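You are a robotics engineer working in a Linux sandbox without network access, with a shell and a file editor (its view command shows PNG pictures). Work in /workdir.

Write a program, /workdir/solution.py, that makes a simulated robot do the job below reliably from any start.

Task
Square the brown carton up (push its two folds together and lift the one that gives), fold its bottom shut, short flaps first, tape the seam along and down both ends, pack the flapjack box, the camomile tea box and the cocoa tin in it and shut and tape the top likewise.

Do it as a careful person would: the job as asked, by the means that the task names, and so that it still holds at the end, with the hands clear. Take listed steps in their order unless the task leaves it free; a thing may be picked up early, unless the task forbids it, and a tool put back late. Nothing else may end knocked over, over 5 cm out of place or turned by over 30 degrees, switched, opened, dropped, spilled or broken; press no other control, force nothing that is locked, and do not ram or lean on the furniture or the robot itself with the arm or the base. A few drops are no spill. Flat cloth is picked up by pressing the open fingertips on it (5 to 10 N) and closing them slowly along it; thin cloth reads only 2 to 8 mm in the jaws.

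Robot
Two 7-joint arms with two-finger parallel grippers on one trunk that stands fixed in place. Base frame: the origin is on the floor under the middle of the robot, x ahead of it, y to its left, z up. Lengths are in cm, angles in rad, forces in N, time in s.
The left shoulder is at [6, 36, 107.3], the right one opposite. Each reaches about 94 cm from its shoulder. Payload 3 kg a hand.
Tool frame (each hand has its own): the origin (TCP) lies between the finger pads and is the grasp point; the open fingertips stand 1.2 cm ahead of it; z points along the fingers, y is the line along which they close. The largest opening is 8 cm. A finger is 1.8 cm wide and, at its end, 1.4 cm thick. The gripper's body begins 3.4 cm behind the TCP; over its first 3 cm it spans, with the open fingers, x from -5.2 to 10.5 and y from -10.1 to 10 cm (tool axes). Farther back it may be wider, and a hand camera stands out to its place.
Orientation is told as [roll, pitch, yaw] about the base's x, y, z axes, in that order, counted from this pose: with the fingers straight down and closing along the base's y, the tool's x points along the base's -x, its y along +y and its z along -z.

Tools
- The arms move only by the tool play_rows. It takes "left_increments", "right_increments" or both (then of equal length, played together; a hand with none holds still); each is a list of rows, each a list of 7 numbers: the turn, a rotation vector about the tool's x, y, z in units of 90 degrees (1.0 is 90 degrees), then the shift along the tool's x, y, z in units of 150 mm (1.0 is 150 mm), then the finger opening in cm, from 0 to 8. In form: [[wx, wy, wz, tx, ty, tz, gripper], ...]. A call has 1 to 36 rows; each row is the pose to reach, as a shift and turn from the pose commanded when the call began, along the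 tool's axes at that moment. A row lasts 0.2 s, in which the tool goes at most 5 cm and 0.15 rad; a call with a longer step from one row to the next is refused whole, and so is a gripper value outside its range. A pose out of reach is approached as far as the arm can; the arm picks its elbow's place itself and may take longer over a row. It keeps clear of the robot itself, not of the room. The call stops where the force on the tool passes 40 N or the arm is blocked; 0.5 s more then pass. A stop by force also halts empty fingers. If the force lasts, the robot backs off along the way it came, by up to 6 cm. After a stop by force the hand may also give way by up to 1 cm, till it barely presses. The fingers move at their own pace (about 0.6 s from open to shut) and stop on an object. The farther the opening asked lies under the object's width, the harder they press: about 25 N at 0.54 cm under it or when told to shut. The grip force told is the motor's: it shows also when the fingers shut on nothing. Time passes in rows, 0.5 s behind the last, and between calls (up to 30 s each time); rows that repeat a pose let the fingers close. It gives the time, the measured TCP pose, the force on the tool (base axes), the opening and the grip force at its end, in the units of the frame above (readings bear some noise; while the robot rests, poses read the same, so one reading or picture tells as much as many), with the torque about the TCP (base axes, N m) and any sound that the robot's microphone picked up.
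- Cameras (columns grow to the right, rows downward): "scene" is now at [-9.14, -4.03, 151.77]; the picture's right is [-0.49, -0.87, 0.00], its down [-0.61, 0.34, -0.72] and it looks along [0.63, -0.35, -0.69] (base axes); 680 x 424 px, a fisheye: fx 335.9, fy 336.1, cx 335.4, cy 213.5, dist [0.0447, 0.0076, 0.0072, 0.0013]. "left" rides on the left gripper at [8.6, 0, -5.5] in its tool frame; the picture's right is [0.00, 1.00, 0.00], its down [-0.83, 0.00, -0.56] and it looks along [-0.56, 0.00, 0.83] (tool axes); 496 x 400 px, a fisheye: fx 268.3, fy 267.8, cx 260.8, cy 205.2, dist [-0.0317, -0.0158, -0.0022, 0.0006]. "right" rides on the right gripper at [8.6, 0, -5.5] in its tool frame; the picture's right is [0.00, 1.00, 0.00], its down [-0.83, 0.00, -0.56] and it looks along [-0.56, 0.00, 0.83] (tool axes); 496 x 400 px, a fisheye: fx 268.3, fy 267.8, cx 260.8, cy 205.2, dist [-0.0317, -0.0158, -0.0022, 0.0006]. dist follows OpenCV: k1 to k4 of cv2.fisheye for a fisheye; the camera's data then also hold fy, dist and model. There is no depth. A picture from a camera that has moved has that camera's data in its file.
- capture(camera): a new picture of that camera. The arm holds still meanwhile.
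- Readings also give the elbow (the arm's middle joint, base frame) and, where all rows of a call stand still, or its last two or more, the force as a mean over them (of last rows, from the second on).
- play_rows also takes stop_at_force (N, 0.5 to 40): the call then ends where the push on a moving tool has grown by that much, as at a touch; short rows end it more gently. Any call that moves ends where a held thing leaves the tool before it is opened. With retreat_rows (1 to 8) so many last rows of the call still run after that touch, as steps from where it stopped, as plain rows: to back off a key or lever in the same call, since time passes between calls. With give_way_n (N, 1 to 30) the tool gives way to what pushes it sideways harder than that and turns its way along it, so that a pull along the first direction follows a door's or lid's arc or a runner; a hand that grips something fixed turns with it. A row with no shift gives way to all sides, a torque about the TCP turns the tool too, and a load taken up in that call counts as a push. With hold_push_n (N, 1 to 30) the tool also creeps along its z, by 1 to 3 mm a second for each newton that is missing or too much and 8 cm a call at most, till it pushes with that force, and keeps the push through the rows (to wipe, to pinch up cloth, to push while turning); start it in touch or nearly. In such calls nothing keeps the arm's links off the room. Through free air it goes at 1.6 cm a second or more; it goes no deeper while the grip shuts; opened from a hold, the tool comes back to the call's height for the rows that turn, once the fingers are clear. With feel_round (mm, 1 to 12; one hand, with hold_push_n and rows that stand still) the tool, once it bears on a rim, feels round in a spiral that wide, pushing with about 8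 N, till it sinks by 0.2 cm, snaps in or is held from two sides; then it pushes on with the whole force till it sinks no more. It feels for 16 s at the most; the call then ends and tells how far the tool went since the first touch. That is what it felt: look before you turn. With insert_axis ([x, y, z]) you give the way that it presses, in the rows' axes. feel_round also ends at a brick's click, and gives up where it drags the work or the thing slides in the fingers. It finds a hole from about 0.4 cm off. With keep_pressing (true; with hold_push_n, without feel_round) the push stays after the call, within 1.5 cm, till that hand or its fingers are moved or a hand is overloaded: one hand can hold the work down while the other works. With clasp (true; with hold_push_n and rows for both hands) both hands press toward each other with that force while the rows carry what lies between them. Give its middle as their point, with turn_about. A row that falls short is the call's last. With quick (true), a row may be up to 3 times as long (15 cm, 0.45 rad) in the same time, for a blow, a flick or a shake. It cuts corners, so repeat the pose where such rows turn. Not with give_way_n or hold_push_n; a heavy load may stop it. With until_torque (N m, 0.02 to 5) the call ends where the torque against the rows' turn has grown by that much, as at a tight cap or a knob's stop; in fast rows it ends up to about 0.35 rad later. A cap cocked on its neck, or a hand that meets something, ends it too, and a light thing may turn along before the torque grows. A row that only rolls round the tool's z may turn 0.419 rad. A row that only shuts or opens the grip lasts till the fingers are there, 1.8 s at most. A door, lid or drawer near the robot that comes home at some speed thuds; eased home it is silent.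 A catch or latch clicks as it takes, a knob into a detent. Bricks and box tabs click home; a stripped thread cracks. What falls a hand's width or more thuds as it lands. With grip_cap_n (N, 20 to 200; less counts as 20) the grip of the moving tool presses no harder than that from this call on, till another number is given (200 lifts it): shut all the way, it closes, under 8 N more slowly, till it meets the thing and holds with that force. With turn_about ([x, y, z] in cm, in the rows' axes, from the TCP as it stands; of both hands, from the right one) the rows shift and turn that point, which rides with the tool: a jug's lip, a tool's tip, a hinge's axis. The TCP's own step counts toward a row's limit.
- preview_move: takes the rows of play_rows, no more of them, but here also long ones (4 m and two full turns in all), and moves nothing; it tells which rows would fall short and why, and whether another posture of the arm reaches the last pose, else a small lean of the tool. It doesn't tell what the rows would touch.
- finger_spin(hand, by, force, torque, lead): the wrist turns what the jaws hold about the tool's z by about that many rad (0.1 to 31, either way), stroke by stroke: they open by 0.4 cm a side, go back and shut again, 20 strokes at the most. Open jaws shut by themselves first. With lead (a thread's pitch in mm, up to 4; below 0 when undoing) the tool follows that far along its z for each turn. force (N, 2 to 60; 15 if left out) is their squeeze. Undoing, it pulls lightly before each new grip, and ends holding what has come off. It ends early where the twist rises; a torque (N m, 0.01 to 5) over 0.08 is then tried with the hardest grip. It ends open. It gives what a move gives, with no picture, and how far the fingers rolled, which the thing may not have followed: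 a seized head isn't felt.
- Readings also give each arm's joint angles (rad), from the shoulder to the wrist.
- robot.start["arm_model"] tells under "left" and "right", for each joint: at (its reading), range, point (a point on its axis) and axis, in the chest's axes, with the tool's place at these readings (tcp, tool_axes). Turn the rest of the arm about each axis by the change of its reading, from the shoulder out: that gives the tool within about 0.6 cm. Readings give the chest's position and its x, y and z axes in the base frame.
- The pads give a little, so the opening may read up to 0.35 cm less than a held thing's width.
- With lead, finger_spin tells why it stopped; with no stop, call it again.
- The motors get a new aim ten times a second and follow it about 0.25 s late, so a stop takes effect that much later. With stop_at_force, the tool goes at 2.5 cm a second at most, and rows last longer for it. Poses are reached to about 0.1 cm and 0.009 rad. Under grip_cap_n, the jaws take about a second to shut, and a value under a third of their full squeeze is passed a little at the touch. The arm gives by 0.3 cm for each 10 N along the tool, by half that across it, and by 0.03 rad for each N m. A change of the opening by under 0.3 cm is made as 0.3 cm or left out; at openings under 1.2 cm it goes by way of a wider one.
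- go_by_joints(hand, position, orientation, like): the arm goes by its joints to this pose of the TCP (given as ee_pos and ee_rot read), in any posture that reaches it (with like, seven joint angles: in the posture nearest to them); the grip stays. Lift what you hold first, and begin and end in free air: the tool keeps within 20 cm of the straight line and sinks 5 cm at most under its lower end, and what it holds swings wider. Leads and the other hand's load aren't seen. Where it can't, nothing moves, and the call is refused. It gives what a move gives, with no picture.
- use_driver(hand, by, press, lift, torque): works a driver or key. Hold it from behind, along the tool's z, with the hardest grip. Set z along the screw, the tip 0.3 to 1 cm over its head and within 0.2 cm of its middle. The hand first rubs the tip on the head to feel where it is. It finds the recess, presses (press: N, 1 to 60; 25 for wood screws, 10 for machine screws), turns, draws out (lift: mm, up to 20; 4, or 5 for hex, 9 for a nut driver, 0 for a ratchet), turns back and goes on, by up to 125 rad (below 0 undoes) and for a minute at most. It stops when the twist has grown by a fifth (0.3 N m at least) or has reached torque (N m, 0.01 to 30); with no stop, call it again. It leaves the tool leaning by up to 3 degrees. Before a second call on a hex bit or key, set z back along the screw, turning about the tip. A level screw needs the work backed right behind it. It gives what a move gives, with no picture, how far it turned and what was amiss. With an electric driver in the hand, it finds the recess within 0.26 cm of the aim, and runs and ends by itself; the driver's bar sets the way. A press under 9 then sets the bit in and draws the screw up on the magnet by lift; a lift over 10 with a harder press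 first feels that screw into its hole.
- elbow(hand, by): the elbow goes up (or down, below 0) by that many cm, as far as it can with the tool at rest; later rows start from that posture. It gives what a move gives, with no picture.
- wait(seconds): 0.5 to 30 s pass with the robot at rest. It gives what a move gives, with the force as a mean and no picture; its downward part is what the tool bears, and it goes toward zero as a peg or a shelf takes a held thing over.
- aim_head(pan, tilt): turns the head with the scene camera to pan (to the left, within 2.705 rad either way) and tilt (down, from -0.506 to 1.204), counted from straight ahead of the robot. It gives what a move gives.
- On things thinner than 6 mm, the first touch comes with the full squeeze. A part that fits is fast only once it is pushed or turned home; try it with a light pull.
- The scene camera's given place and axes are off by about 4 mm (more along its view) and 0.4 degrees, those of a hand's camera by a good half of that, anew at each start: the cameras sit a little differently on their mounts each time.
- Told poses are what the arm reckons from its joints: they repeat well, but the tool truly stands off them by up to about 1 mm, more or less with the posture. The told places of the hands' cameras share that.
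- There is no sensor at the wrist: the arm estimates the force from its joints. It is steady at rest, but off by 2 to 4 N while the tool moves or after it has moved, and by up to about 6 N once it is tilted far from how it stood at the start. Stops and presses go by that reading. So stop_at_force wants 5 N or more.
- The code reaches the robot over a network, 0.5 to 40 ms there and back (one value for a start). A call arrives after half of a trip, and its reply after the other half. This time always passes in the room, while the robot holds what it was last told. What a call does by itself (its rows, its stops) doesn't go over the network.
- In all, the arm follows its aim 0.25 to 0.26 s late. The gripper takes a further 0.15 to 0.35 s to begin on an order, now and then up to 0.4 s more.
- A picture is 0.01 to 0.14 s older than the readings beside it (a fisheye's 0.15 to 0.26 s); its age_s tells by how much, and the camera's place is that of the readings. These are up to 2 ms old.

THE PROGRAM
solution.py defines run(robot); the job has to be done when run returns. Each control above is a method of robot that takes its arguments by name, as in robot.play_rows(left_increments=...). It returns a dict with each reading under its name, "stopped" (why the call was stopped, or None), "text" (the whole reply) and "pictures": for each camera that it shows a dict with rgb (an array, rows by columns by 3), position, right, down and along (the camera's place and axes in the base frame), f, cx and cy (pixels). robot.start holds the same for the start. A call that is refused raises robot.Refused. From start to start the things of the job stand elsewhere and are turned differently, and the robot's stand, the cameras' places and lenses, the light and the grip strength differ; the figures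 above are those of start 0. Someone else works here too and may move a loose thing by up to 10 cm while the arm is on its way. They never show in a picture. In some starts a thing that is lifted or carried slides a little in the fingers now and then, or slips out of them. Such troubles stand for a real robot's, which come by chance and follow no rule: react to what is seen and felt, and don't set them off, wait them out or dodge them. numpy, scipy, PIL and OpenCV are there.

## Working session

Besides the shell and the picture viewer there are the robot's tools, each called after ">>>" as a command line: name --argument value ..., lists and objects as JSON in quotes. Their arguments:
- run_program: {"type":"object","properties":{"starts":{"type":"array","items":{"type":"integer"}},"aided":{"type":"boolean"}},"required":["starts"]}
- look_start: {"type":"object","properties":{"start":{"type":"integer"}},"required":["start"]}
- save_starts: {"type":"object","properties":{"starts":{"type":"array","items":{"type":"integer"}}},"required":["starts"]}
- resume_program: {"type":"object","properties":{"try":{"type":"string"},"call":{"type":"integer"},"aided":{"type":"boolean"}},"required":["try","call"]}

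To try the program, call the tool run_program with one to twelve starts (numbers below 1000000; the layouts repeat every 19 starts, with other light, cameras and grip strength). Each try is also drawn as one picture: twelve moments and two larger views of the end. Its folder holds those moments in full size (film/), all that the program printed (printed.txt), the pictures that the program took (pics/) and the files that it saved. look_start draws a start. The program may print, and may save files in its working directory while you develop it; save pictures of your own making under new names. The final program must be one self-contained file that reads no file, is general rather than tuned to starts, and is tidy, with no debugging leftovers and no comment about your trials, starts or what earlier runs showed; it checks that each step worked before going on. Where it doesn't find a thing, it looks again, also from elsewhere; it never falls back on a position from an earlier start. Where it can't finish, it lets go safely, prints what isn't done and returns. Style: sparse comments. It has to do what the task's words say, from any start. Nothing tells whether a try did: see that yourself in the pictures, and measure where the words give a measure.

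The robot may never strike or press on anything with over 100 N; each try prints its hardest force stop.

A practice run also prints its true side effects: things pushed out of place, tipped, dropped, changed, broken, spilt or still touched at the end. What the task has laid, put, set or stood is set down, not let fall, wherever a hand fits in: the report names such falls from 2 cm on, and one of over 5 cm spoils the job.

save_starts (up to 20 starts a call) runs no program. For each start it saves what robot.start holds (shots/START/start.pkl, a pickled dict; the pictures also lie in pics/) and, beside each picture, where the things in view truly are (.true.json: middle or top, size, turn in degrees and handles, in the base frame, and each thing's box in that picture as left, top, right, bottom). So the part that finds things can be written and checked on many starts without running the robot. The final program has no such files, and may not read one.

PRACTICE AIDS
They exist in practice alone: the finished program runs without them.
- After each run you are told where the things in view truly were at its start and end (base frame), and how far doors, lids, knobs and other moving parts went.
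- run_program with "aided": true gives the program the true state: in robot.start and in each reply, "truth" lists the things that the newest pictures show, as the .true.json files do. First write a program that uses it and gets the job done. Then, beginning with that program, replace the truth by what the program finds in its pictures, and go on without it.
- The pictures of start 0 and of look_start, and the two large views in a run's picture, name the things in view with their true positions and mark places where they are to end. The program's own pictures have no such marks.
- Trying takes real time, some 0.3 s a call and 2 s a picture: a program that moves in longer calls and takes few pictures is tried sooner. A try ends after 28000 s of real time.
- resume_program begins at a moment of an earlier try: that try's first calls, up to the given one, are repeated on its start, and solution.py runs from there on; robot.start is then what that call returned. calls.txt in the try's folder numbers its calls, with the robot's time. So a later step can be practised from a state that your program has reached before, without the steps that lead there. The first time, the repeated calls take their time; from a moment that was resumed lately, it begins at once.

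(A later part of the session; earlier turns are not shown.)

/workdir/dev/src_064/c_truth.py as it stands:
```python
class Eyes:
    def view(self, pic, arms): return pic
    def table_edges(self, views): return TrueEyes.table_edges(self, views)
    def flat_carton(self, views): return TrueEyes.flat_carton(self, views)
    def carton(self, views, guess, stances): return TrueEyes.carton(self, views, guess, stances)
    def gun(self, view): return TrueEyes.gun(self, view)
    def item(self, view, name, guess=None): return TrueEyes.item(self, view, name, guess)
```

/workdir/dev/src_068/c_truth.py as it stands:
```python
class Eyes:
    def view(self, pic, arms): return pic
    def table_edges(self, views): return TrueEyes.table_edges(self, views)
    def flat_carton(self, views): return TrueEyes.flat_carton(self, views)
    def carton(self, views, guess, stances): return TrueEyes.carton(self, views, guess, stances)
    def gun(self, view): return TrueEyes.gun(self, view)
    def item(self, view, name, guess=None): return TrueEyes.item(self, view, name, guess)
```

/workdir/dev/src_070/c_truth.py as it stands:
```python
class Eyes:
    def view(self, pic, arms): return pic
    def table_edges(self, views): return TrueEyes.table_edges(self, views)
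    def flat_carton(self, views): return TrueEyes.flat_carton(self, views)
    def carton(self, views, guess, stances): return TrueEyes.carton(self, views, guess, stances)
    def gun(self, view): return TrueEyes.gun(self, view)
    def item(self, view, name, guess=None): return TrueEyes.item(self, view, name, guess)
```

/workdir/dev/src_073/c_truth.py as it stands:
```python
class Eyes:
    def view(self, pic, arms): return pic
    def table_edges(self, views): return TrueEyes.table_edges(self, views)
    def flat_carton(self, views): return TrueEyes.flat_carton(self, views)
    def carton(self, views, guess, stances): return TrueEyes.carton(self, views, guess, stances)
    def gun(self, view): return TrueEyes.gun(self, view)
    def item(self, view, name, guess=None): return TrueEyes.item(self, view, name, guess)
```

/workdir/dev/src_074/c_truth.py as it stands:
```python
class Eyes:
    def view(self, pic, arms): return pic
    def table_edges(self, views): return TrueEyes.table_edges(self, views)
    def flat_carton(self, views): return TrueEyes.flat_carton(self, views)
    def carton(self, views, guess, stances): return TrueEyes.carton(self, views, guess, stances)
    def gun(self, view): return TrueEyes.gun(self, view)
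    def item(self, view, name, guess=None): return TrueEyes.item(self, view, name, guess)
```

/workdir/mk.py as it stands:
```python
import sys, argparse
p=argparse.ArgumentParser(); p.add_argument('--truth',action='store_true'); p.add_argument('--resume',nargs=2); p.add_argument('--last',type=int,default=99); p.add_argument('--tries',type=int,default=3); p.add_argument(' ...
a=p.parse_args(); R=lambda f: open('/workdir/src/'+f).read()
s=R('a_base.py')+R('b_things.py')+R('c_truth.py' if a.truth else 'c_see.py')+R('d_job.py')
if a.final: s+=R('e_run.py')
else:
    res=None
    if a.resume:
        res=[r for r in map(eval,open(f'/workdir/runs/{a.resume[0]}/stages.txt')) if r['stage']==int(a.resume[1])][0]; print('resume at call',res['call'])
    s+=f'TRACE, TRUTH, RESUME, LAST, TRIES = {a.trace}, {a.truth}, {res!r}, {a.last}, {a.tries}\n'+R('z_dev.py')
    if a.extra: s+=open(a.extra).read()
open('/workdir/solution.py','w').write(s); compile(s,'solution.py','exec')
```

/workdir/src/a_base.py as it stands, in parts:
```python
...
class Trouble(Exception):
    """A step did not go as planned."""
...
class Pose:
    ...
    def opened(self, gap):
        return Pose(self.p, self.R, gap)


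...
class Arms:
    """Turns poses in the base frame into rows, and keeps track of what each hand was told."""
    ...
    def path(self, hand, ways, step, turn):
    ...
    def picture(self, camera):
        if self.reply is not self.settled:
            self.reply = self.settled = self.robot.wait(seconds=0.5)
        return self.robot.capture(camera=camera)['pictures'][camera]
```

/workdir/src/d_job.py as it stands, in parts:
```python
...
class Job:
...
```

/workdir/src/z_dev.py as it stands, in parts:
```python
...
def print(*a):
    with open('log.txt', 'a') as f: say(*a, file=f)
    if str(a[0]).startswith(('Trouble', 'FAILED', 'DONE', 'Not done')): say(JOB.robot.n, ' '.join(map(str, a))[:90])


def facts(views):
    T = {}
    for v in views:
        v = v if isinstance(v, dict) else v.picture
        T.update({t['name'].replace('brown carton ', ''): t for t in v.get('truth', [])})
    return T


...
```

View /tmp/a.png

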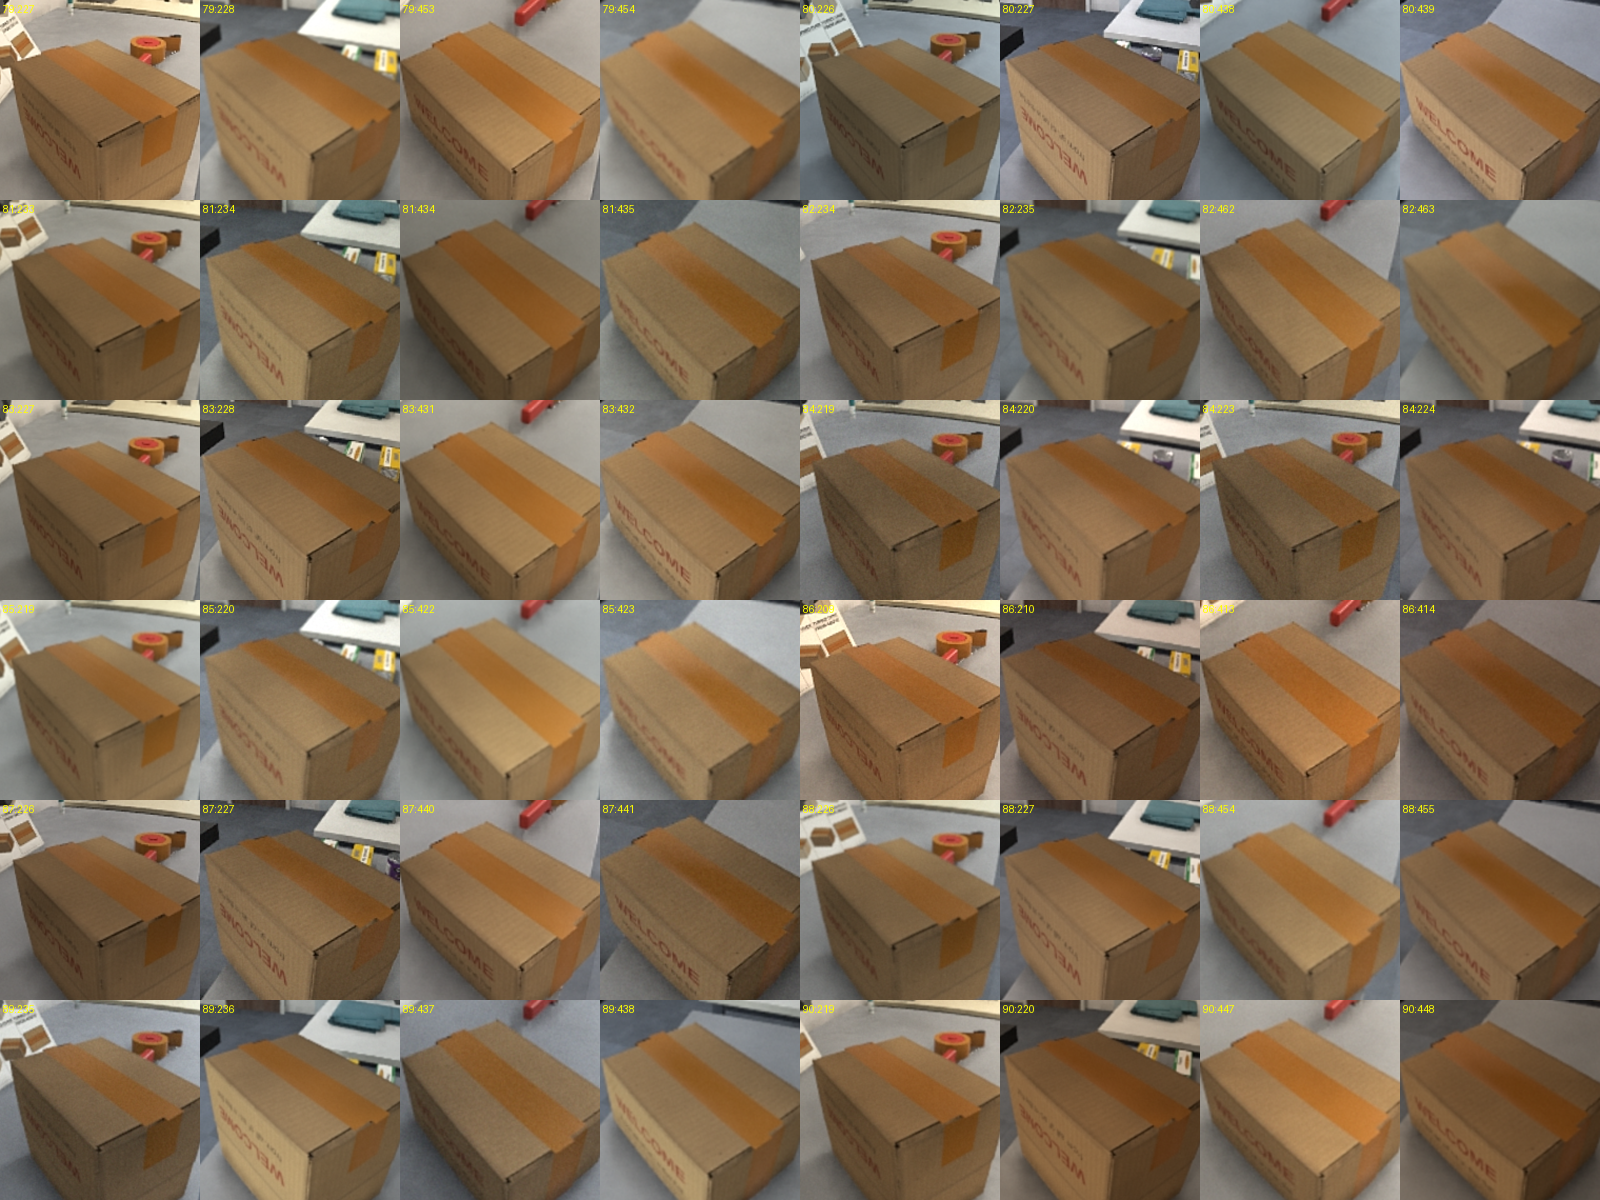

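```bash
cd /workdir && cat dev/x_drop2.py; grep -c "slipped out" runs/0{74,76,85,90}_*/printed.txt | grep -v ":0" | tr '\n' ' '; echo; grep -H "slipped out of the right\|has slid" runs/0[5-9]*/printed.txt | grep -v "^runs/06[5-8]" | cut -c1-110
```

```text
_play = Arms.play; DROPS = {}
def play(A, ways, step=4.0, turn=0.14, **o):
    fn = traceback.extract_stack()[-3].name
    first = fn != 'lay_gun_down' or len(ways['right']) == 4 if 'right' in ways else False
    if A.held['right'] and first and DROPS.get(fn):
        share = DROPS[fn].pop(0)
        if share:
            P = A.path('right', ways['right'], step, turn); n = max(1, int(len(P) * share)); A.held['right'] = 0
            _play(A, {'right': P[:n] + [P[n - 1].opened(6.0), P[n - 1], P[n - 1]]}, step * 1.01, turn * 1.01)
            g = facts([A.picture('scene')]).get('red tape gun', {})
            say('drop', fn[:3], '%.2f' % share, *[g.get(q) for q in ('centre', 'yaw', 'tilt')])
            raise Trouble('drop')
    return _play(A, ways, step, turn, **o)
Arms.play = play
_steps = Job.steps
def steps(self):
    rng = np.random.default_rng(int(self.robot.start['left_ee_pos'][0] * 100))
    DROPS.update(fetch_gun=[rng.uniform(.1, 1), 0, rng.uniform(.1, 1)], lay_gun_down=[0, rng.uniform(.15, 1)])
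    return _steps(self)
Job.steps = steps
runs/074_start52/printed.txt:2 runs/074_start54/printed.txt:1 runs/074_start58/printed.txt:1 runs/076_start67/printed.txt:2 runs/076_start68/printed.txt:1 runs/076_start70/printed.txt:2 runs/076_start71/printed.txt:1 runs/085_start68/printed.txt:1 runs/085_start71/printed.txt:1 runs/085_start73/printed.txt:2 runs/090_start84/printed.txt:1 runs/090_start88/printed.txt:1 
runs/069_start19/printed.txt:427 Trouble: a thing slipped out of the right hand
runs/069_start30/printed.txt:424 Trouble: a thing slipped out of the right hand
runs/069_start35/printed.txt:207 Trouble: a thing slipped out of the right hand
runs/070_start33/printed.txt:195 Trouble: a thing slipped out of the right hand
runs/073_start39/printed.txt:216 Trouble: a thing slipped out of the right hand
runs/073_start39/printed.txt:450 Trouble: a thing slipped out of the right hand
runs/073_start39/printed.txt:499 Trouble: a thing slipped out of the right hand
runs/073_start43/printed.txt:216 Trouble: a thing slipped out of the right hand
runs/074_start52/printed.txt:Trouble: a thing slipped out of the right hand
runs/076_start67/printed.txt:382 Trouble: a thing slipped out of the right hand
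runs/076_start68/printed.txt:214 Trouble: a thing slipped out of the right hand
runs/076_start71/printed.txt:172 Trouble: a thing slipped out of the right hand
runs/085_start68/printed.txt:233 Trouble: a thing slipped out of the right hand
```

```bash
cd /workdir && for f in runs/0{69,70,73,76,85}_*/log.txt; do grep -B2 -A2 "Trouble: a thing slipped out of the right" $f | grep " at \|STOP\| gun " | sed "s/^/$(echo $f | cut -c6-16) /; s/the held thing.*//; s/'attempt.*'seal:[0-9]*', //; s/'mv:.*'\]//" | cut -c1-170; done
```

```text
069_start19   STOP 426 stopped in row 9 (right hand): 
069_start19   at 426 Trouble ['fetch_gun:1381',  [ 0.  -2.2  5.3] [ 4.6  3.  -1.8] 2.48 0.0 [55.   0.5 87.2] [ 67.1 -30.3 101. ]
069_start19   439 gun 0.67 None  | true (71.1,-25.1) -146.0 TILT 90 
069_start30   STOP 423 stopped in row 5 (right hand): 
069_start30   at 423 Trouble ['fetch_gun:1378', 'take_gun:1348',  [3.2 2.3 0.5] [ 0.3 -0.1  1.4] 2.5 0.0 [57.9 -1.1 94.4] [ 66.1 -44.   84.2]
069_start30   435 gun 1.20 (66.3,-43.4) -98.5   | true None 
069_start35   STOP 206 stopped in row 12 (right hand): 
069_start35   at 206 Trouble ['lay_gun_down:1365',  [ 0.  -0.2  0.8] [-2.  -2.  -0.5] 3.99 0.0 [ 66.4   5.6 102.2] [ 65.8 -44.1  92.1]
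069_start35   215 gun 1.12 (68.3,-23.3) -115.5   | true None 
069_start35   218 gun 1.13 (68.4,-23.2) -115.5   | true None 
070_start33   STOP 194 stopped in row 12 (right hand): 
070_start33   at 194 Trouble ['lay_gun_down:1377',  [-1.7  1.   3.3] [-1.5 -0.6  1.9] 4.0 0.0 [ 66.2   7.2 102.3] [ 65.8 -44.1  91.9]
070_start33   203 gun 1.22 (62.3,-32.3) -91.0   | true None 
070_start33   208 gun 1.23 (62.2,-32.5) -91.6   | true (62.3,-32.3) -92.0  
073_start39   STOP 215 stopped in row 5 (right hand): 
073_start39   at 215 Trouble ['fetch_gun:1391', 'take_gun:1361',  [-0.3  0.4  3.3] [0.  0.  0.9] 2.48 0.0 [55.4  0.6 94.5] [ 66.1 -44.1  83.8]
073_start39   226 gun 1.25 (66.1,-43.7) -99.6   | true None 
073_start39   STOP 449 stopped in row 5 (right hand): 
073_start39   at 449 Trouble ['fetch_gun:1394',  [ 0.2 -0.4  3.7] [-2.1 -0.8  1.7] 2.48 0.0 [55.   1.1 87.2] [ 67.  -34.6  98.3]
073_start39   462 gun 0.79 (75.4,-25.5) -115.1 TILT -90  | true (74.0,-24.5) -115.0 TILT 90 
073_start39   STOP 498 stopped in row 9 (right hand): 
073_start39   at 498 Trouble ['fetch_gun:1391', 'take_gun:1355', 'bring_gun:1349', 'flip_gun:1327',  [ 0.2 -1.9  3.1] [-0.4  0.3  3.5] 2.52 0.03 [55.2  1.  87.2] [ 66.3 -
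073_start39   512 gun 0.66 (68.9,-45.9) -115.6 TILT 180  | true (68.8,-45.5) -113.0 TILT 180 
073_start43   STOP 215 stopped in row 5 (right hand): 
073_start43   at 215 Trouble ['lay_gun_down:1378',  [-0.4 -0.8  0.2] [ 2.6  0.1 -0.5] 4.0 0.0 [ 65.9   6.4 102.3] [ 63.1 -30.7 105.3]
073_start43   224 gun 0.86 (84.5,-40.3) 160.9 TILT -90  | true None 
073_start43   227 gun 0.88 (84.4,-40.3) 161.1 TILT -90  | true None 
076_start67   STOP 381 stopped in row 15 (right hand): 
076_start67   at 381 Trouble ['fetch_gun:1405',  [-1.2  2.1  7.5] [ 3.2 -2.4 -2.3] 2.48 0.0 [55.8  0.7 87.2] [ 81.8 -24.2  98.4]
076_start67   394 gun 1.08 (75.9,-21.0) 164.2 TILT -90  | true (76.6,-19.7) 163.0 TILT 90 
076_start68   STOP 213 stopped in row 5 (right hand): 
076_start68   at 213 Trouble ['lay_gun_down:1389',  [-1.6  0.2  2.4] [ 3.  -2.1 -0.6] 4.0 0.0 [ 66.8   7.2 102.2] [ 63.3 -29.1 106.2]
076_start68   222 gun 1.34 (81.4,-29.9) 140.8   | true (81.3,-30.2) 140.0  
076_start68   225 gun 1.31 (81.4,-29.9) 141.1   | true (81.3,-30.2) 140.0  
076_start71   STOP 171 stopped in row 7 (right hand): 
076_start71   at 171 Trouble ['fetch_gun:1402', 'take_gun:1372',  [-0.9  1.1  4.2] [0.  1.9 1.9] 2.5 0.0 [55.3  0.4 94.6] [ 66.  -44.2  87.1]
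076_start71   182 gun 1.18 (63.7,-40.1) -95.0   | true None 
085_start68   STOP 232 stopped in row 9 (right hand): 
085_start68   at 232 Trouble ['lay_gun_down:1412',  [-0.9 -0.5  2.3] [1.8 1.  0.5] 4.0 0.0 [ 66.8   7.1 102.2] [ 66.2 -44.2  82.5]
085_start68   239 gun 1.18 (65.3,-41.4) -110.2   | true None 
085_start68   244 gun 0.98 (65.1,-41.3) -110.1   | true (65.3,-40.8) -111.0  
```

```bash
cd /workdir && cat > dev/x_drop3.py <<'EOF'

_play = Arms.play; DROPS = {}
def play(A, ways, step=4.0, turn=0.14, **o):
    key = (JOB.robot.stage[-3:], traceback.extract_stack()[-3].name, len(ways.get('right', ())))
    if A.held['right'] and key in DROPS:
        share = DROPS.pop(key)
        P = A.path('right', ways['right'], step, turn); n = max(1, int(len(P) * share)); A.held['right'] = 0
        _play(A, {'right': P[:n] + [P[n - 1].opened(6.0), P[n - 1], P[n - 1]]}, step * 1.01, turn * 1.01)
        g = facts([A.picture('scene')]).get('red tape gun', {})
        print('DROP', JOB.robot.n, key, '%.2f' % share, *[g.get(q) for q in ('centre', 'yaw', 'tilt')])
        raise Trouble('drop')
    return _play(A, ways, step, turn, **o)
Arms.play = play
_steps = Job.steps
def steps(self):
    rng = np.random.default_rng(int(self.robot.start['left_ee_pos'][0] * 100 + self.robot.start['pictures']['left']['f'] * 1000))
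    if not DROPS:
        for stage in ('tom', 'top'):
            DROPS[(stage, 'fetch_gun', 2 if rng.random() < .7 else 1)] = rng.uniform(.2, 1)
            DROPS[(stage, 'lay_gun_down', 3 if rng.random() < .6 else 2)] = rng.uniform(.2, 1)
    return _steps(self)
Job.steps = steps
EOF
python mk.py --extra dev/x_drop3.py
```

```text
(no output)
```

>>> run_program --starts '[91,92,93,94,95,96,97,98]' --aided true

```text
start 91: the program ran to its end; ended at 985 s after 449 calls; force stops 0; side effects: none; picture: runs/091_start91/film.png
truly, at the start (base frame, cm): brown carton middle [66.1, -29.8, 74.2], turned -98.0 degrees; flapjack box middle [69.5, -5.8, 76.1], turned 68.0 degrees; brown carton inside top [61.2, -29.1, 81.8], turned -98.0 degrees; camomile tea box middle [83.6, 8.1, 76.4], turned 13.0 degrees; cocoa tin middle [71.1, 6.5, 76.8], turned -6.0 degrees; brown carton back bottom flap middle [54.7, -43.3, 75.1], turned to 0.0 degrees (shut 90.0, open 0.0); brown carton front bottom flap middle [56.8, -28.5, 74.2], turned to 0.0 degrees (shut 90.0, open 0.0); brown carton left bottom flap middle [57.7, -25.0, 74.8], turned to 0.0 degrees (shut 90.0, open 0.0); brown carton back wall middle [64.0, -44.6, 75.1], turned to 178.0 degrees (shut 90.0, open 0.0); brown carton left wall middle [66.6, -26.3, 74.8], turned to 2.0 degrees (shut 90.0, open 0.0)
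truly, at the end (base frame, cm): brown carton middle [59.9, -10.3, 79.7], turned 151.0 degrees; brown carton right top flap middle [56.9, 0.2, 84.9], turned to 89.9 degrees (shut 90.0, open 0.0); brown carton back top flap middle [64.8, 0.1, 85.3], turned to 90.2 degrees (shut 90.0, open 0.0); brown carton right wall middle [53.5, 1.9, 79.7], turned to 87.4 degrees (shut 90.0, open 0.0); brown carton back wall middle [66.7, 3.4, 79.7], turned to 92.6 degrees (shut 90.0, open 0.0); brown carton front top flap middle [61.7, -7.0, 85.3], turned to 90.2 degrees (shut 90.0, open 0.0); brown carton left top flap middle [69.7, -7.1, 84.9], turned to 89.9 degrees (shut 90.0, open 0.0)
truly, parts that move: brown carton back bottom flap turns from 90 (shut) to 0 (open) degrees: 0 at the start, -5.9 to 90.3 on the way, 90 at the end; brown carton front bottom flap turns from 90 (shut) to 0 (open) degrees: 0 at the start, -1.4 to 90.3 on the way, 90 at the end; brown carton left bottom flap turns from 90 (shut) to 0 (open) degrees: 0 at the start, 0 to 110.7 on the way, 89.7 at the end; brown carton back wall turns from 90 (shut) to 0 (open) degrees: 178 at the start, 89.1 to 178 on the way, 92.6 at the end; brown carton left wall turns from 90 (shut) to 0 (open) degrees: 2 at the start, 2 to 90.9 on the way, 87.4 at the end; brown carton back top flap turns from 90 (shut) to 0 (open) degrees: 0 at the start, -112.5 to 90.3 on the way, 90.2 at the end; brown carton front top flap turns from 90 (shut) to 0 (open) degrees: 0 at the start, -116.5 to 90.3 on the way, 90.2 at the end; brown carton left top flap turns from 90 (shut) to 0 (open) degrees: 0 at the start, 0 to 113.6 on the way, 89.9 at the end
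449 DONE 449

start 92: the program ran to its end; ended at 981 s after 449 calls; force stops 0; side effects: none; picture: runs/091_start92/film.png
truly, at the start (base frame, cm): brown carton middle [69.0, -30.2, 74.2], turned -85.0 degrees; flapjack box middle [69.4, -3.5, 76.1], turned 75.0 degrees; brown carton inside top [64.0, -30.7, 81.8], turned -85.0 degrees; camomile tea box middle [69.4, 13.3, 76.4], turned -134.0 degrees; cocoa tin middle [53.3, -3.2, 76.8], turned 31.0 degrees; brown carton front bottom flap middle [59.6, -31.1, 74.2], turned to 0.0 degrees (shut 90.0, open 0.0); brown carton left bottom flap middle [59.7, -27.5, 74.8], turned to 0.0 degrees (shut 90.0, open 0.0); brown carton back bottom flap middle [61.0, -46.0, 75.1], turned to 0.0 degrees (shut 90.0, open 0.0); brown carton left wall middle [68.7, -26.7, 74.8], turned to 2.0 degrees (shut 90.0, open 0.0); brown carton back wall middle [70.4, -45.1, 75.1], turned to 178.0 degrees (shut 90.0, open 0.0); brown carton left top flap middle [77.6, -25.9, 74.8], turned to 0.0 degrees (shut 90.0, open 0.0); brown carton front top flap middle [78.3, -29.3, 74.2], turned to 0.0 degrees (shut 90.0, open 0.0); brown carton back top flap middle [79.7, -44.2, 75.1], turned to 0.0 degrees (shut 90.0, open 0.0)
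truly, at the end (base frame, cm): brown carton middle [59.0, -9.5, 79.7], turned 150.0 degrees; brown carton right top flap middle [56.3, 1.0, 84.9], turned to 89.9 degrees (shut 90.0, open 0.0); brown carton back top flap middle [64.3, 0.7, 85.3], turned to 90.2 degrees (shut 90.0, open 0.0); brown carton right wall middle [52.9, 2.8, 79.7], turned to 88.3 degrees (shut 90.0, open 0.0); brown carton back wall middle [66.2, 4.0, 79.7], turned to 91.7 degrees (shut 90.0, open 0.0); brown carton front top flap middle [60.9, -6.2, 85.3], turned to 90.2 degrees (shut 90.0, open 0.0); brown carton left top flap middle [69.0, -6.5, 84.9], turned to 89.9 degrees (shut 90.0, open 0.0)
truly, parts that move: brown carton front bottom flap turns from 90 (shut) to 0 (open) degrees: 0 at the start, -1.4 to 90.3 on the way, 90 at the end; brown carton left bottom flap turns from 90 (shut) to 0 (open) degrees: 0 at the start, 0 to 111.2 on the way, 89.7 at the end; brown carton back bottom flap turns from 90 (shut) to 0 (open) degrees: 0 at the start, -4.7 to 90.3 on the way, 90 at the end; brown carton left wall turns from 90 (shut) to 0 (open) degrees: 2 at the start, 2 to 92.1 on the way, 88.3 at the end; brown carton back wall turns from 90 (shut) to 0 (open) degrees: 178 at the start, 87.9 to 178 on the way, 91.7 at the end; brown carton left top flap turns from 90 (shut) to 0 (open) degrees: 0 at the start, 0 to 110.2 on the way, 89.9 at the end; brown carton front top flap turns from 90 (shut) to 0 (open) degrees: 0 at the start, -116.2 to 90.3 on the way, 90.2 at the end; brown carton back top flap turns from 90 (shut) to 0 (open) degrees: 0 at the start, -111.8 to 90.3 on the way, 90.2 at the end
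449 DONE 449

start 93: the program ran to its end; ended at 992 s after 458 calls; force stops 0; side effects: none; picture: runs/091_start93/film.png
truly, at the start (base frame, cm): flapjack box middle [59.2, 14.5, 76.1], turned -151.0 degrees; brown carton inside top [72.8, -17.6, 81.8], turned -132.0 degrees; camomile tea box middle [76.8, 4.6, 76.4], turned 124.0 degrees; cocoa tin middle [56.4, -13.4, 76.8], turned -89.0 degrees; brown carton back wall middle [66.5, -32.1, 75.1], turned to 178.0 degrees (shut 90.0, open 0.0); brown carton right bottom flap middle [57.5, -28.7, 74.4], turned to -0.0 degrees (shut 90.0, open 0.0); brown carton back bottom flap middle [59.5, -25.9, 75.1], turned to 0.0 degrees (shut 90.0, open 0.0); brown carton back top flap middle [73.5, -38.3, 75.1], turned to 0.0 degrees (shut 90.0, open 0.0); brown carton front bottom flap middle [69.4, -14.6, 74.2], turned to 0.0 degrees (shut 90.0, open 0.0); brown carton front top flap middle [83.5, -27.1, 74.2], turned to 0.0 degrees (shut 90.0, open 0.0); brown carton left wall middle [78.8, -18.2, 74.8], turned to 2.0 degrees (shut 90.0, open 0.0); brown carton left bottom flap middle [72.1, -12.3, 74.8], turned to 0.0 degrees (shut 90.0, open 0.0); red tape gun middle [70.1, -63.1, 76.9], turned -15.0 degrees; brown carton left top flap middle [85.5, -24.2, 74.8], turned to 0.0 degrees (shut 90.0, open 0.0)
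truly, at the end (base frame, cm): brown carton middle [59.0, -10.0, 79.7], turned 147.0 degrees; brown carton right top flap middle [56.9, 0.8, 84.9], turned to 89.9 degrees (shut 90.0, open 0.0); brown carton back top flap middle [64.8, 0.0, 85.3], turned to 90.2 degrees (shut 90.0, open 0.0); brown carton right wall middle [53.6, 2.7, 79.7], turned to 87.4 degrees (shut 90.0, open 0.0); brown carton back wall middle [66.9, 3.2, 79.7], turned to 92.6 degrees (shut 90.0, open 0.0); brown carton front top flap middle [61.1, -6.8, 85.3], turned to 90.2 degrees (shut 90.0, open 0.0); red tape gun middle [70.0, -63.0, 76.9], turned -15.0 degrees; brown carton left top flap middle [69.0, -7.6, 84.9], turned to 89.9 degrees (shut 90.0, open 0.0)
truly, parts that move: brown carton back wall turns from 90 (shut) to 0 (open) degrees: 178 at the start, 88.6 to 178 on the way, 92.6 at the end; brown carton right bottom flap turns from 90 (shut) to 0 (open) degrees: -0 at the start, -0 to 110.5 on the way, 89.8 at the end; brown carton back bottom flap turns from 90 (shut) to 0 (open) degrees: 0 at the start, -5.2 to 90.3 on the way, 90 at the end; brown carton back top flap turns from 90 (shut) to 0 (open) degrees: 0 at the start, -112.8 to 90.3 on the way, 90.2 at the end; brown carton front bottom flap turns from 90 (shut) to 0 (open) degrees: 0 at the start, -1.4 to 90.3 on the way, 90 at the end; brown carton front top flap turns from 90 (shut) to 0 (open) degrees: 0 at the start, -115 to 90.3 on the way, 90.2 at the end; brown carton left wall turns from 90 (shut) to 0 (open) degrees: 2 at the start, 2 to 91.4 on the way, 87.4 at the end; brown carton left bottom flap turns from 90 (shut) to 0 (open) degrees: 0 at the start, 0 to 111.3 on the way, 89.7 at the end
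458 DONE 458

start 94: the program ran to its end; ended at 1080 s after 492 calls; force stops 1, the hardest at 50 N; side effects: none; picture: runs/091_start94/film.png
truly, at the start (base frame, cm): brown carton middle [64.1, -24.8, 74.2], turned -67.0 degrees; flapjack box middle [66.6, 19.4, 76.1], turned 26.0 degrees; brown carton inside top [59.5, -26.7, 81.8], turned -67.0 degrees; camomile tea box middle [82.1, 7.9, 76.4], turned -139.0 degrees; cocoa tin middle [69.7, 4.4, 76.8], turned -72.0 degrees; brown carton left bottom flap middle [54.5, -25.1, 74.8], turned to 0.0 degrees (shut 90.0, open 0.0); brown carton front bottom flap middle [55.5, -28.5, 74.2], turned to 0.0 degrees (shut 90.0, open 0.0); brown carton back bottom flap middle [61.4, -42.3, 75.1], turned to 0.0 degrees (shut 90.0, open 0.0); brown carton left wall middle [62.7, -21.6, 74.8], turned to 2.0 degrees (shut 90.0, open 0.0); brown carton back wall middle [70.0, -38.6, 75.1], turned to 178.0 degrees (shut 90.0, open 0.0); brown carton left top flap middle [71.0, -18.0, 74.8], turned to 0.0 degrees (shut 90.0, open 0.0); brown carton front top flap middle [72.7, -21.1, 74.2], turned to 0.0 degrees (shut 90.0, open 0.0); brown carton back top flap middle [78.6, -34.9, 75.1], turned to 0.0 degrees (shut 90.0, open 0.0); red tape gun middle [74.4, -58.1, 76.9], turned 17.0 degrees
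truly, at the end (base frame, cm): brown carton middle [59.1, -10.1, 79.7], turned 151.0 degrees; brown carton right top flap middle [56.1, 0.5, 84.9], turned to 89.9 degrees (shut 90.0, open 0.0); brown carton back top flap middle [64.1, 0.3, 85.3], turned to 90.2 degrees (shut 90.0, open 0.0); brown carton right wall middle [52.7, 2.2, 79.7], turned to 87.6 degrees (shut 90.0, open 0.0); brown carton back wall middle [66.0, 3.6, 79.7], turned to 92.4 degrees (shut 90.0, open 0.0); brown carton front top flap middle [60.9, -6.7, 85.3], turned to 90.2 degrees (shut 90.0, open 0.0); red tape gun middle [74.5, -57.9, 76.9], turned 17.0 degrees; brown carton left top flap middle [68.9, -6.9, 84.9], turned to 89.9 degrees (shut 90.0, open 0.0)
truly, parts that move: brown carton left bottom flap turns from 90 (shut) to 0 (open) degrees: 0 at the start, 0 to 116.8 on the way, 89.7 at the end; brown carton front bottom flap turns from 90 (shut) to 0 (open) degrees: 0 at the start, -1.4 to 90.3 on the way, 90 at the end; brown carton back bottom flap turns from 90 (shut) to 0 (open) degrees: 0 at the start, -4.7 to 90.3 on the way, 90 at the end; brown carton left wall turns from 90 (shut) to 0 (open) degrees: 2 at the start, 2 to 90.7 on the way, 87.6 at the end; brown carton back wall turns from 90 (shut) to 0 (open) degrees: 178 at the start, 89.3 to 178 on the way, 92.4 at the end; brown carton left top flap turns from 90 (shut) to 0 (open) degrees: 0 at the start, -0.6 to 111.9 on the way, 89.9 at the end; brown carton front top flap turns from 90 (shut) to 0 (open) degrees: 0 at the start, -114.9 to 90.3 on the way, 90.2 at the end; brown carton back top flap turns from 90 (shut) to 0 (open) degrees: 0 at the start, -114.2 to 90.3 on the way, 90.2 at the end
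130 Trouble: stopped in row 4 (right hand): the force on the tool passed its limit at 50 N (th
374 Trouble: stopped in row 22 (left hand): the held thing left the tool; the commanded pose i
492 DONE 492

start 95: the program ran to its end; ended at 956 s after 437 calls; force stops 0; side effects: none; picture: runs/091_start95/film.png
truly, at the start (base frame, cm): brown carton middle [73.9, -19.0, 74.2], turned -99.0 degrees; flapjack box middle [78.9, 4.9, 76.1], turned 88.0 degrees; brown carton inside top [69.0, -18.3, 81.8], turned -99.0 degrees; camomile tea box middle [89.8, 18.7, 76.4], turned 162.0 degrees; cocoa tin middle [64.2, 3.4, 76.8], turned -133.0 degrees; brown carton back bottom flap middle [62.4, -32.4, 75.1], turned to 0.0 degrees (shut 90.0, open 0.0); brown carton back wall middle [71.6, -33.8, 75.1], turned to 178.0 degrees (shut 90.0, open 0.0); brown carton front bottom flap middle [64.6, -17.6, 74.2], turned to 0.0 degrees (shut 90.0, open 0.0); brown carton left bottom flap middle [65.5, -14.2, 74.8], turned to 0.0 degrees (shut 90.0, open 0.0); brown carton left wall middle [74.4, -15.5, 74.8], turned to 2.0 degrees (shut 90.0, open 0.0); brown carton back top flap middle [80.9, -35.2, 75.1], turned to 0.0 degrees (shut 90.0, open 0.0); brown carton front top flap middle [83.2, -20.4, 74.2], turned to 0.0 degrees (shut 90.0, open 0.0); brown carton left top flap middle [83.3, -16.9, 74.8], turned to 0.0 degrees (shut 90.0, open 0.0); red tape gun middle [76.4, -55.2, 76.9], turned 17.0 degrees
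truly, at the end (base frame, cm): brown carton middle [59.8, -10.7, 79.7], turned 151.0 degrees; brown carton right top flap middle [56.9, -0.1, 84.9], turned to 89.9 degrees (shut 90.0, open 0.0); brown carton back top flap middle [64.9, -0.3, 85.3], turned to 90.2 degrees (shut 90.0, open 0.0); brown carton right wall middle [53.5, 1.6, 79.7], turned to 87.6 degrees (shut 90.0, open 0.0); brown carton back wall middle [66.7, 3.1, 79.7], turned to 92.4 degrees (shut 90.0, open 0.0); brown carton front top flap middle [61.7, -7.3, 85.3], turned to 90.2 degrees (shut 90.0, open 0.0); red tape gun middle [76.0, -55.2, 76.9], turned 17.0 degrees; brown carton left top flap middle [69.6, -7.5, 84.9], turned to 89.9 degrees (shut 90.0, open 0.0)
truly, parts that move: brown carton back bottom flap turns from 90 (shut) to 0 (open) degrees: 0 at the start, -5.8 to 90.3 on the way, 90 at the end; brown carton back wall turns from 90 (shut) to 0 (open) degrees: 178 at the start, 88.8 to 178 on the way, 92.4 at the end; brown carton front bottom flap turns from 90 (shut) to 0 (open) degrees: 0 at the start, -1.4 to 90.3 on the way, 90 at the end; brown carton left bottom flap turns from 90 (shut) to 0 (open) degrees: 0 at the start, 0 to 110.6 on the way, 89.7 at the end; brown carton left wall turns from 90 (shut) to 0 (open) degrees: 2 at the start, 2 to 91.2 on the way, 87.6 at the end; brown carton back top flap turns from 90 (shut) to 0 (open) degrees: 0 at the start, -111.6 to 90.3 on the way, 90.2 at the end; brown carton front top flap turns from 90 (shut) to 0 (open) degrees: 0 at the start, -115.7 to 90.3 on the way, 90.2 at the end; brown carton left top flap turns from 90 (shut) to 0 (open) degrees: 0 at the start, 0 to 111.6 on the way, 89.9 at the end
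437 DONE 437

start 96: the program ran to its end; ended at 3007 s after 1496 calls; force stops 1, the hardest at 45 N; side effects: none; picture: runs/091_start96/film.png
truly, at the start (base frame, cm): brown carton middle [66.6, -15.0, 74.2], turned -87.0 degrees; flapjack box middle [71.8, 6.3, 76.1], turned 152.0 degrees; brown carton inside top [61.7, -15.3, 81.8], turned -87.0 degrees; camomile tea box middle [86.4, 13.6, 76.4], turned -152.0 degrees; cocoa tin middle [60.6, 16.3, 76.8], turned 78.0 degrees; brown carton back bottom flap middle [58.1, -30.5, 75.1], turned to 0.0 degrees (shut 90.0, open 0.0); brown carton back wall middle [67.5, -30.0, 75.1], turned to 178.0 degrees (shut 90.0, open 0.0); brown carton back top flap middle [76.9, -29.5, 75.1], turned to 0.0 degrees (shut 90.0, open 0.0); brown carton front bottom flap middle [57.3, -15.6, 74.2], turned to 0.0 degrees (shut 90.0, open 0.0); brown carton left bottom flap middle [57.5, -12.0, 74.8], turned to 0.0 degrees (shut 90.0, open 0.0); brown carton left wall middle [66.5, -11.5, 74.8], turned to 2.0 degrees (shut 90.0, open 0.0); brown carton front top flap middle [76.0, -14.5, 74.2], turned to 0.0 degrees (shut 90.0, open 0.0); brown carton left top flap middle [75.4, -11.0, 74.8], turned to 0.0 degrees (shut 90.0, open 0.0); red tape gun middle [81.9, -57.9, 76.9], turned 28.0 degrees
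truly, at the end (base frame, cm): brown carton middle [58.6, -10.2, 79.7], turned 149.0 degrees; brown carton right top flap middle [56.0, 0.4, 84.9], turned to 89.9 degrees (shut 90.0, open 0.0); brown carton back top flap middle [64.0, 0.0, 85.3], turned to 90.2 degrees (shut 90.0, open 0.0); brown carton right wall middle [52.7, 2.3, 79.7], turned to 87.5 degrees (shut 90.0, open 0.0); brown carton back wall middle [66.0, 3.3, 79.7], turned to 92.5 degrees (shut 90.0, open 0.0); brown carton front top flap middle [60.6, -7.0, 85.3], turned to 90.2 degrees (shut 90.0, open 0.0); brown carton left top flap middle [68.5, -7.4, 84.9], turned to 89.9 degrees (shut 90.0, open 0.0); red tape gun middle [81.7, -57.5, 76.9], turned 29.0 degrees
truly, parts that move: brown carton back bottom flap turns from 90 (shut) to 0 (open) degrees: 0 at the start, -5.7 to 90.3 on the way, 90.1 at the end; brown carton back wall turns from 90 (shut) to 0 (open) degrees: 178 at the start, 89.3 to 178 on the way, 92.5 at the end; brown carton back top flap turns from 90 (shut) to 0 (open) degrees: 0 at the start, -113.1 to 90.3 on the way, 90.2 at the end; brown carton front bottom flap turns from 90 (shut) to 0 (open) degrees: 0 at the start, -1.4 to 90.3 on the way, 90 at the end; brown carton left bottom flap turns from 90 (shut) to 0 (open) degrees: 0 at the start, 0 to 118 on the way, 89.7 at the end; brown carton left wall turns from 90 (shut) to 0 (open) degrees: 2 at the start, 2 to 90.7 on the way, 87.5 at the end; brown carton front top flap turns from 90 (shut) to 0 (open) degrees: 0 at the start, -115.8 to 90.3 on the way, 90.2 at the end; brown carton left top flap turns from 90 (shut) to 0 (open) degrees: 0 at the start, -0.2 to 110 on the way, 89.9 at the end
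36 Trouble: a thing slipped out of the left hand
154 Trouble: stopped in row 5 (right hand): the force on the tool passed its limit at 45 N (th
216 Trouble: a thing slipped out of the right hand
380 Trouble: the tape gun does not come to its place
542 Trouble: the tape gun does not come to its place
704 Trouble: the tape gun does not come to its place
866 Trouble: the tape gun does not come to its place
1028 Trouble: the tape gun does not come to its place
1033 Trouble: the tape gun cannot be held
1270 Trouble: something is in the way of the left hand
1375 Trouble: a thing slipped out of the right hand
1436 Trouble: a thing slipped out of the right hand
1496 DONE 1496

start 97: the program ran to its end; ended at 972 s after 449 calls; force stops 0; side effects: none; picture: runs/091_start97/film.png
truly, at the start (base frame, cm): brown carton middle [68.2, -26.1, 74.2], turned -61.0 degrees; flapjack box middle [71.5, -3.9, 76.1], turned -164.0 degrees; brown carton inside top [63.8, -28.5, 81.8], turned -61.0 degrees; camomile tea box middle [80.5, 12.3, 76.4], turned -65.0 degrees; cocoa tin middle [67.8, 16.7, 76.8], turned 122.0 degrees; brown carton left bottom flap middle [58.6, -27.5, 74.8], turned to 0.0 degrees (shut 90.0, open 0.0); brown carton front bottom flap middle [60.0, -30.7, 74.2], turned to 0.0 degrees (shut 90.0, open 0.0); brown carton back bottom flap middle [67.3, -43.8, 75.1], turned to 0.0 degrees (shut 90.0, open 0.0); brown carton left wall middle [66.4, -23.1, 74.8], turned to 2.0 degrees (shut 90.0, open 0.0); brown carton back wall middle [75.5, -39.2, 75.1], turned to 178.0 degrees (shut 90.0, open 0.0); brown carton left top flap middle [74.3, -18.6, 74.8], turned to 0.0 degrees (shut 90.0, open 0.0); brown carton front top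 flap middle [76.3, -21.5, 74.2], turned to 0.0 degrees (shut 90.0, open 0.0); brown carton back top flap middle [83.7, -34.6, 75.1], turned to 0.0 degrees (shut 90.0, open 0.0)
truly, at the end (base frame, cm): brown carton middle [58.7, -9.2, 79.7], turned 147.0 degrees; brown carton right top flap middle [56.4, 1.5, 84.9], turned to 89.9 degrees (shut 90.0, open 0.0); brown carton back top flap middle [64.3, 0.9, 85.3], turned to 90.2 degrees (shut 90.0, open 0.0); brown carton right wall middle [53.1, 3.5, 79.7], turned to 87.4 degrees (shut 90.0, open 0.0); brown carton back wall middle [66.4, 4.1, 79.7], turned to 92.6 degrees (shut 90.0, open 0.0); brown carton front top flap middle [60.7, -6.0, 85.3], turned to 90.2 degrees (shut 90.0, open 0.0); brown carton left top flap middle [68.7, -6.6, 84.9], turned to 89.9 degrees (shut 90.0, open 0.0)
truly, parts that move: brown carton left bottom flap turns from 90 (shut) to 0 (open) degrees: 0 at the start, 0 to 111.1 on the way, 89.7 at the end; brown carton front bottom flap turns from 90 (shut) to 0 (open) degrees: 0 at the start, -1.5 to 90.3 on the way, 90 at the end; brown carton back bottom flap turns from 90 (shut) to 0 (open) degrees: 0 at the start, -5.2 to 90.3 on the way, 90 at the end; brown carton left wall turns from 90 (shut) to 0 (open) degrees: 2 at the start, 2 to 90.7 on the way, 87.4 at the end; brown carton back wall turns from 90 (shut) to 0 (open) degrees: 178 at the start, 89.3 to 178 on the way, 92.6 at the end; brown carton left top flap turns from 90 (shut) to 0 (open) degrees: 0 at the start, 0 to 110.5 on the way, 89.9 at the end; brown carton front top flap turns from 90 (shut) to 0 (open) degrees: 0 at the start, -115 to 90.3 on the way, 90.2 at the end; brown carton back top flap turns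 from 90 (shut) to 0 (open) degrees: 0 at the start, -112.6 to 90.3 on the way, 90.2 at the end
449 DONE 449

start 98: the program ran to its end; ended at 1069 s after 499 calls; force stops 0; side effects: none; picture: runs/091_start98/film.png
truly, at the start (base frame, cm): brown carton middle [72.8, -25.9, 74.2], turned -74.0 degrees; flapjack box middle [68.9, 16.9, 76.1], turned 23.0 degrees; brown carton inside top [68.1, -27.3, 81.8], turned -74.0 degrees; camomile tea box middle [71.8, -5.4, 76.4], turned 74.0 degrees; cocoa tin middle [60.9, -2.8, 76.8], turned -109.0 degrees; brown carton left bottom flap middle [63.2, -25.0, 74.8], turned to 0.0 degrees (shut 90.0, open 0.0); brown carton front bottom flap middle [63.8, -28.5, 74.2], turned to 0.0 degrees (shut 90.0, open 0.0); brown carton back bottom flap middle [68.0, -42.9, 75.1], turned to 0.0 degrees (shut 90.0, open 0.0); brown carton left wall middle [71.8, -22.5, 74.8], turned to 2.0 degrees (shut 90.0, open 0.0); brown carton back wall middle [77.0, -40.3, 75.1], turned to 178.0 degrees (shut 90.0, open 0.0); brown carton left top flap middle [80.5, -20.0, 74.8], turned to 0.0 degrees (shut 90.0, open 0.0)
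truly, at the end (base frame, cm): brown carton middle [58.7, -9.7, 79.7], turned 150.0 degrees; brown carton right top flap middle [55.9, 0.9, 84.9], turned to 89.9 degrees (shut 90.0, open 0.0); brown carton back top flap middle [63.8, 0.6, 85.3], turned to 90.2 degrees (shut 90.0, open 0.0); brown carton right wall middle [52.5, 2.6, 79.7], turned to 87.4 degrees (shut 90.0, open 0.0); brown carton back wall middle [65.7, 3.9, 79.7], turned to 92.6 degrees (shut 90.0, open 0.0); brown carton front top flap middle [60.6, -6.4, 85.3], turned to 90.2 degrees (shut 90.0, open 0.0); brown carton left top flap middle [68.5, -6.7, 84.9], turned to 89.9 degrees (shut 90.0, open 0.0); red tape gun middle [71.1, -65.6, 76.9], turned 22.0 degrees
truly, parts that move: brown carton left bottom flap turns from 90 (shut) to 0 (open) degrees: 0 at the start, 0 to 111.8 on the way, 89.7 at the end; brown carton front bottom flap turns from 90 (shut) to 0 (open) degrees: 0 at the start, -1.4 to 90.3 on the way, 90 at the end; brown carton back bottom flap turns from 90 (shut) to 0 (open) degrees: 0 at the start, -4.9 to 90.3 on the way, 90 at the end; brown carton left wall turns from 90 (shut) to 0 (open) degrees: 2 at the start, 2 to 91 on the way, 87.4 at the end; brown carton back wall turns from 90 (shut) to 0 (open) degrees: 178 at the start, 89 to 178 on the way, 92.6 at the end; brown carton left top flap turns from 90 (shut) to 0 (open) degrees: 0 at the start, 0 to 111.3 on the way, 89.9 at the end; brown carton back top flap turns from 90 (shut) to 0 (open) degrees: 0 at the start, -115.3 to 90.3 on the way, 90.2 at the end; brown carton front top flap turns from 90 (shut) to 0 (open) degrees: 0 at the start, -114.9 to 90.3 on the way, 90.2 at the end
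14 Trouble: a thing slipped out of the left hand
400 Trouble: the tape gun has slid
499 DONE 499
```

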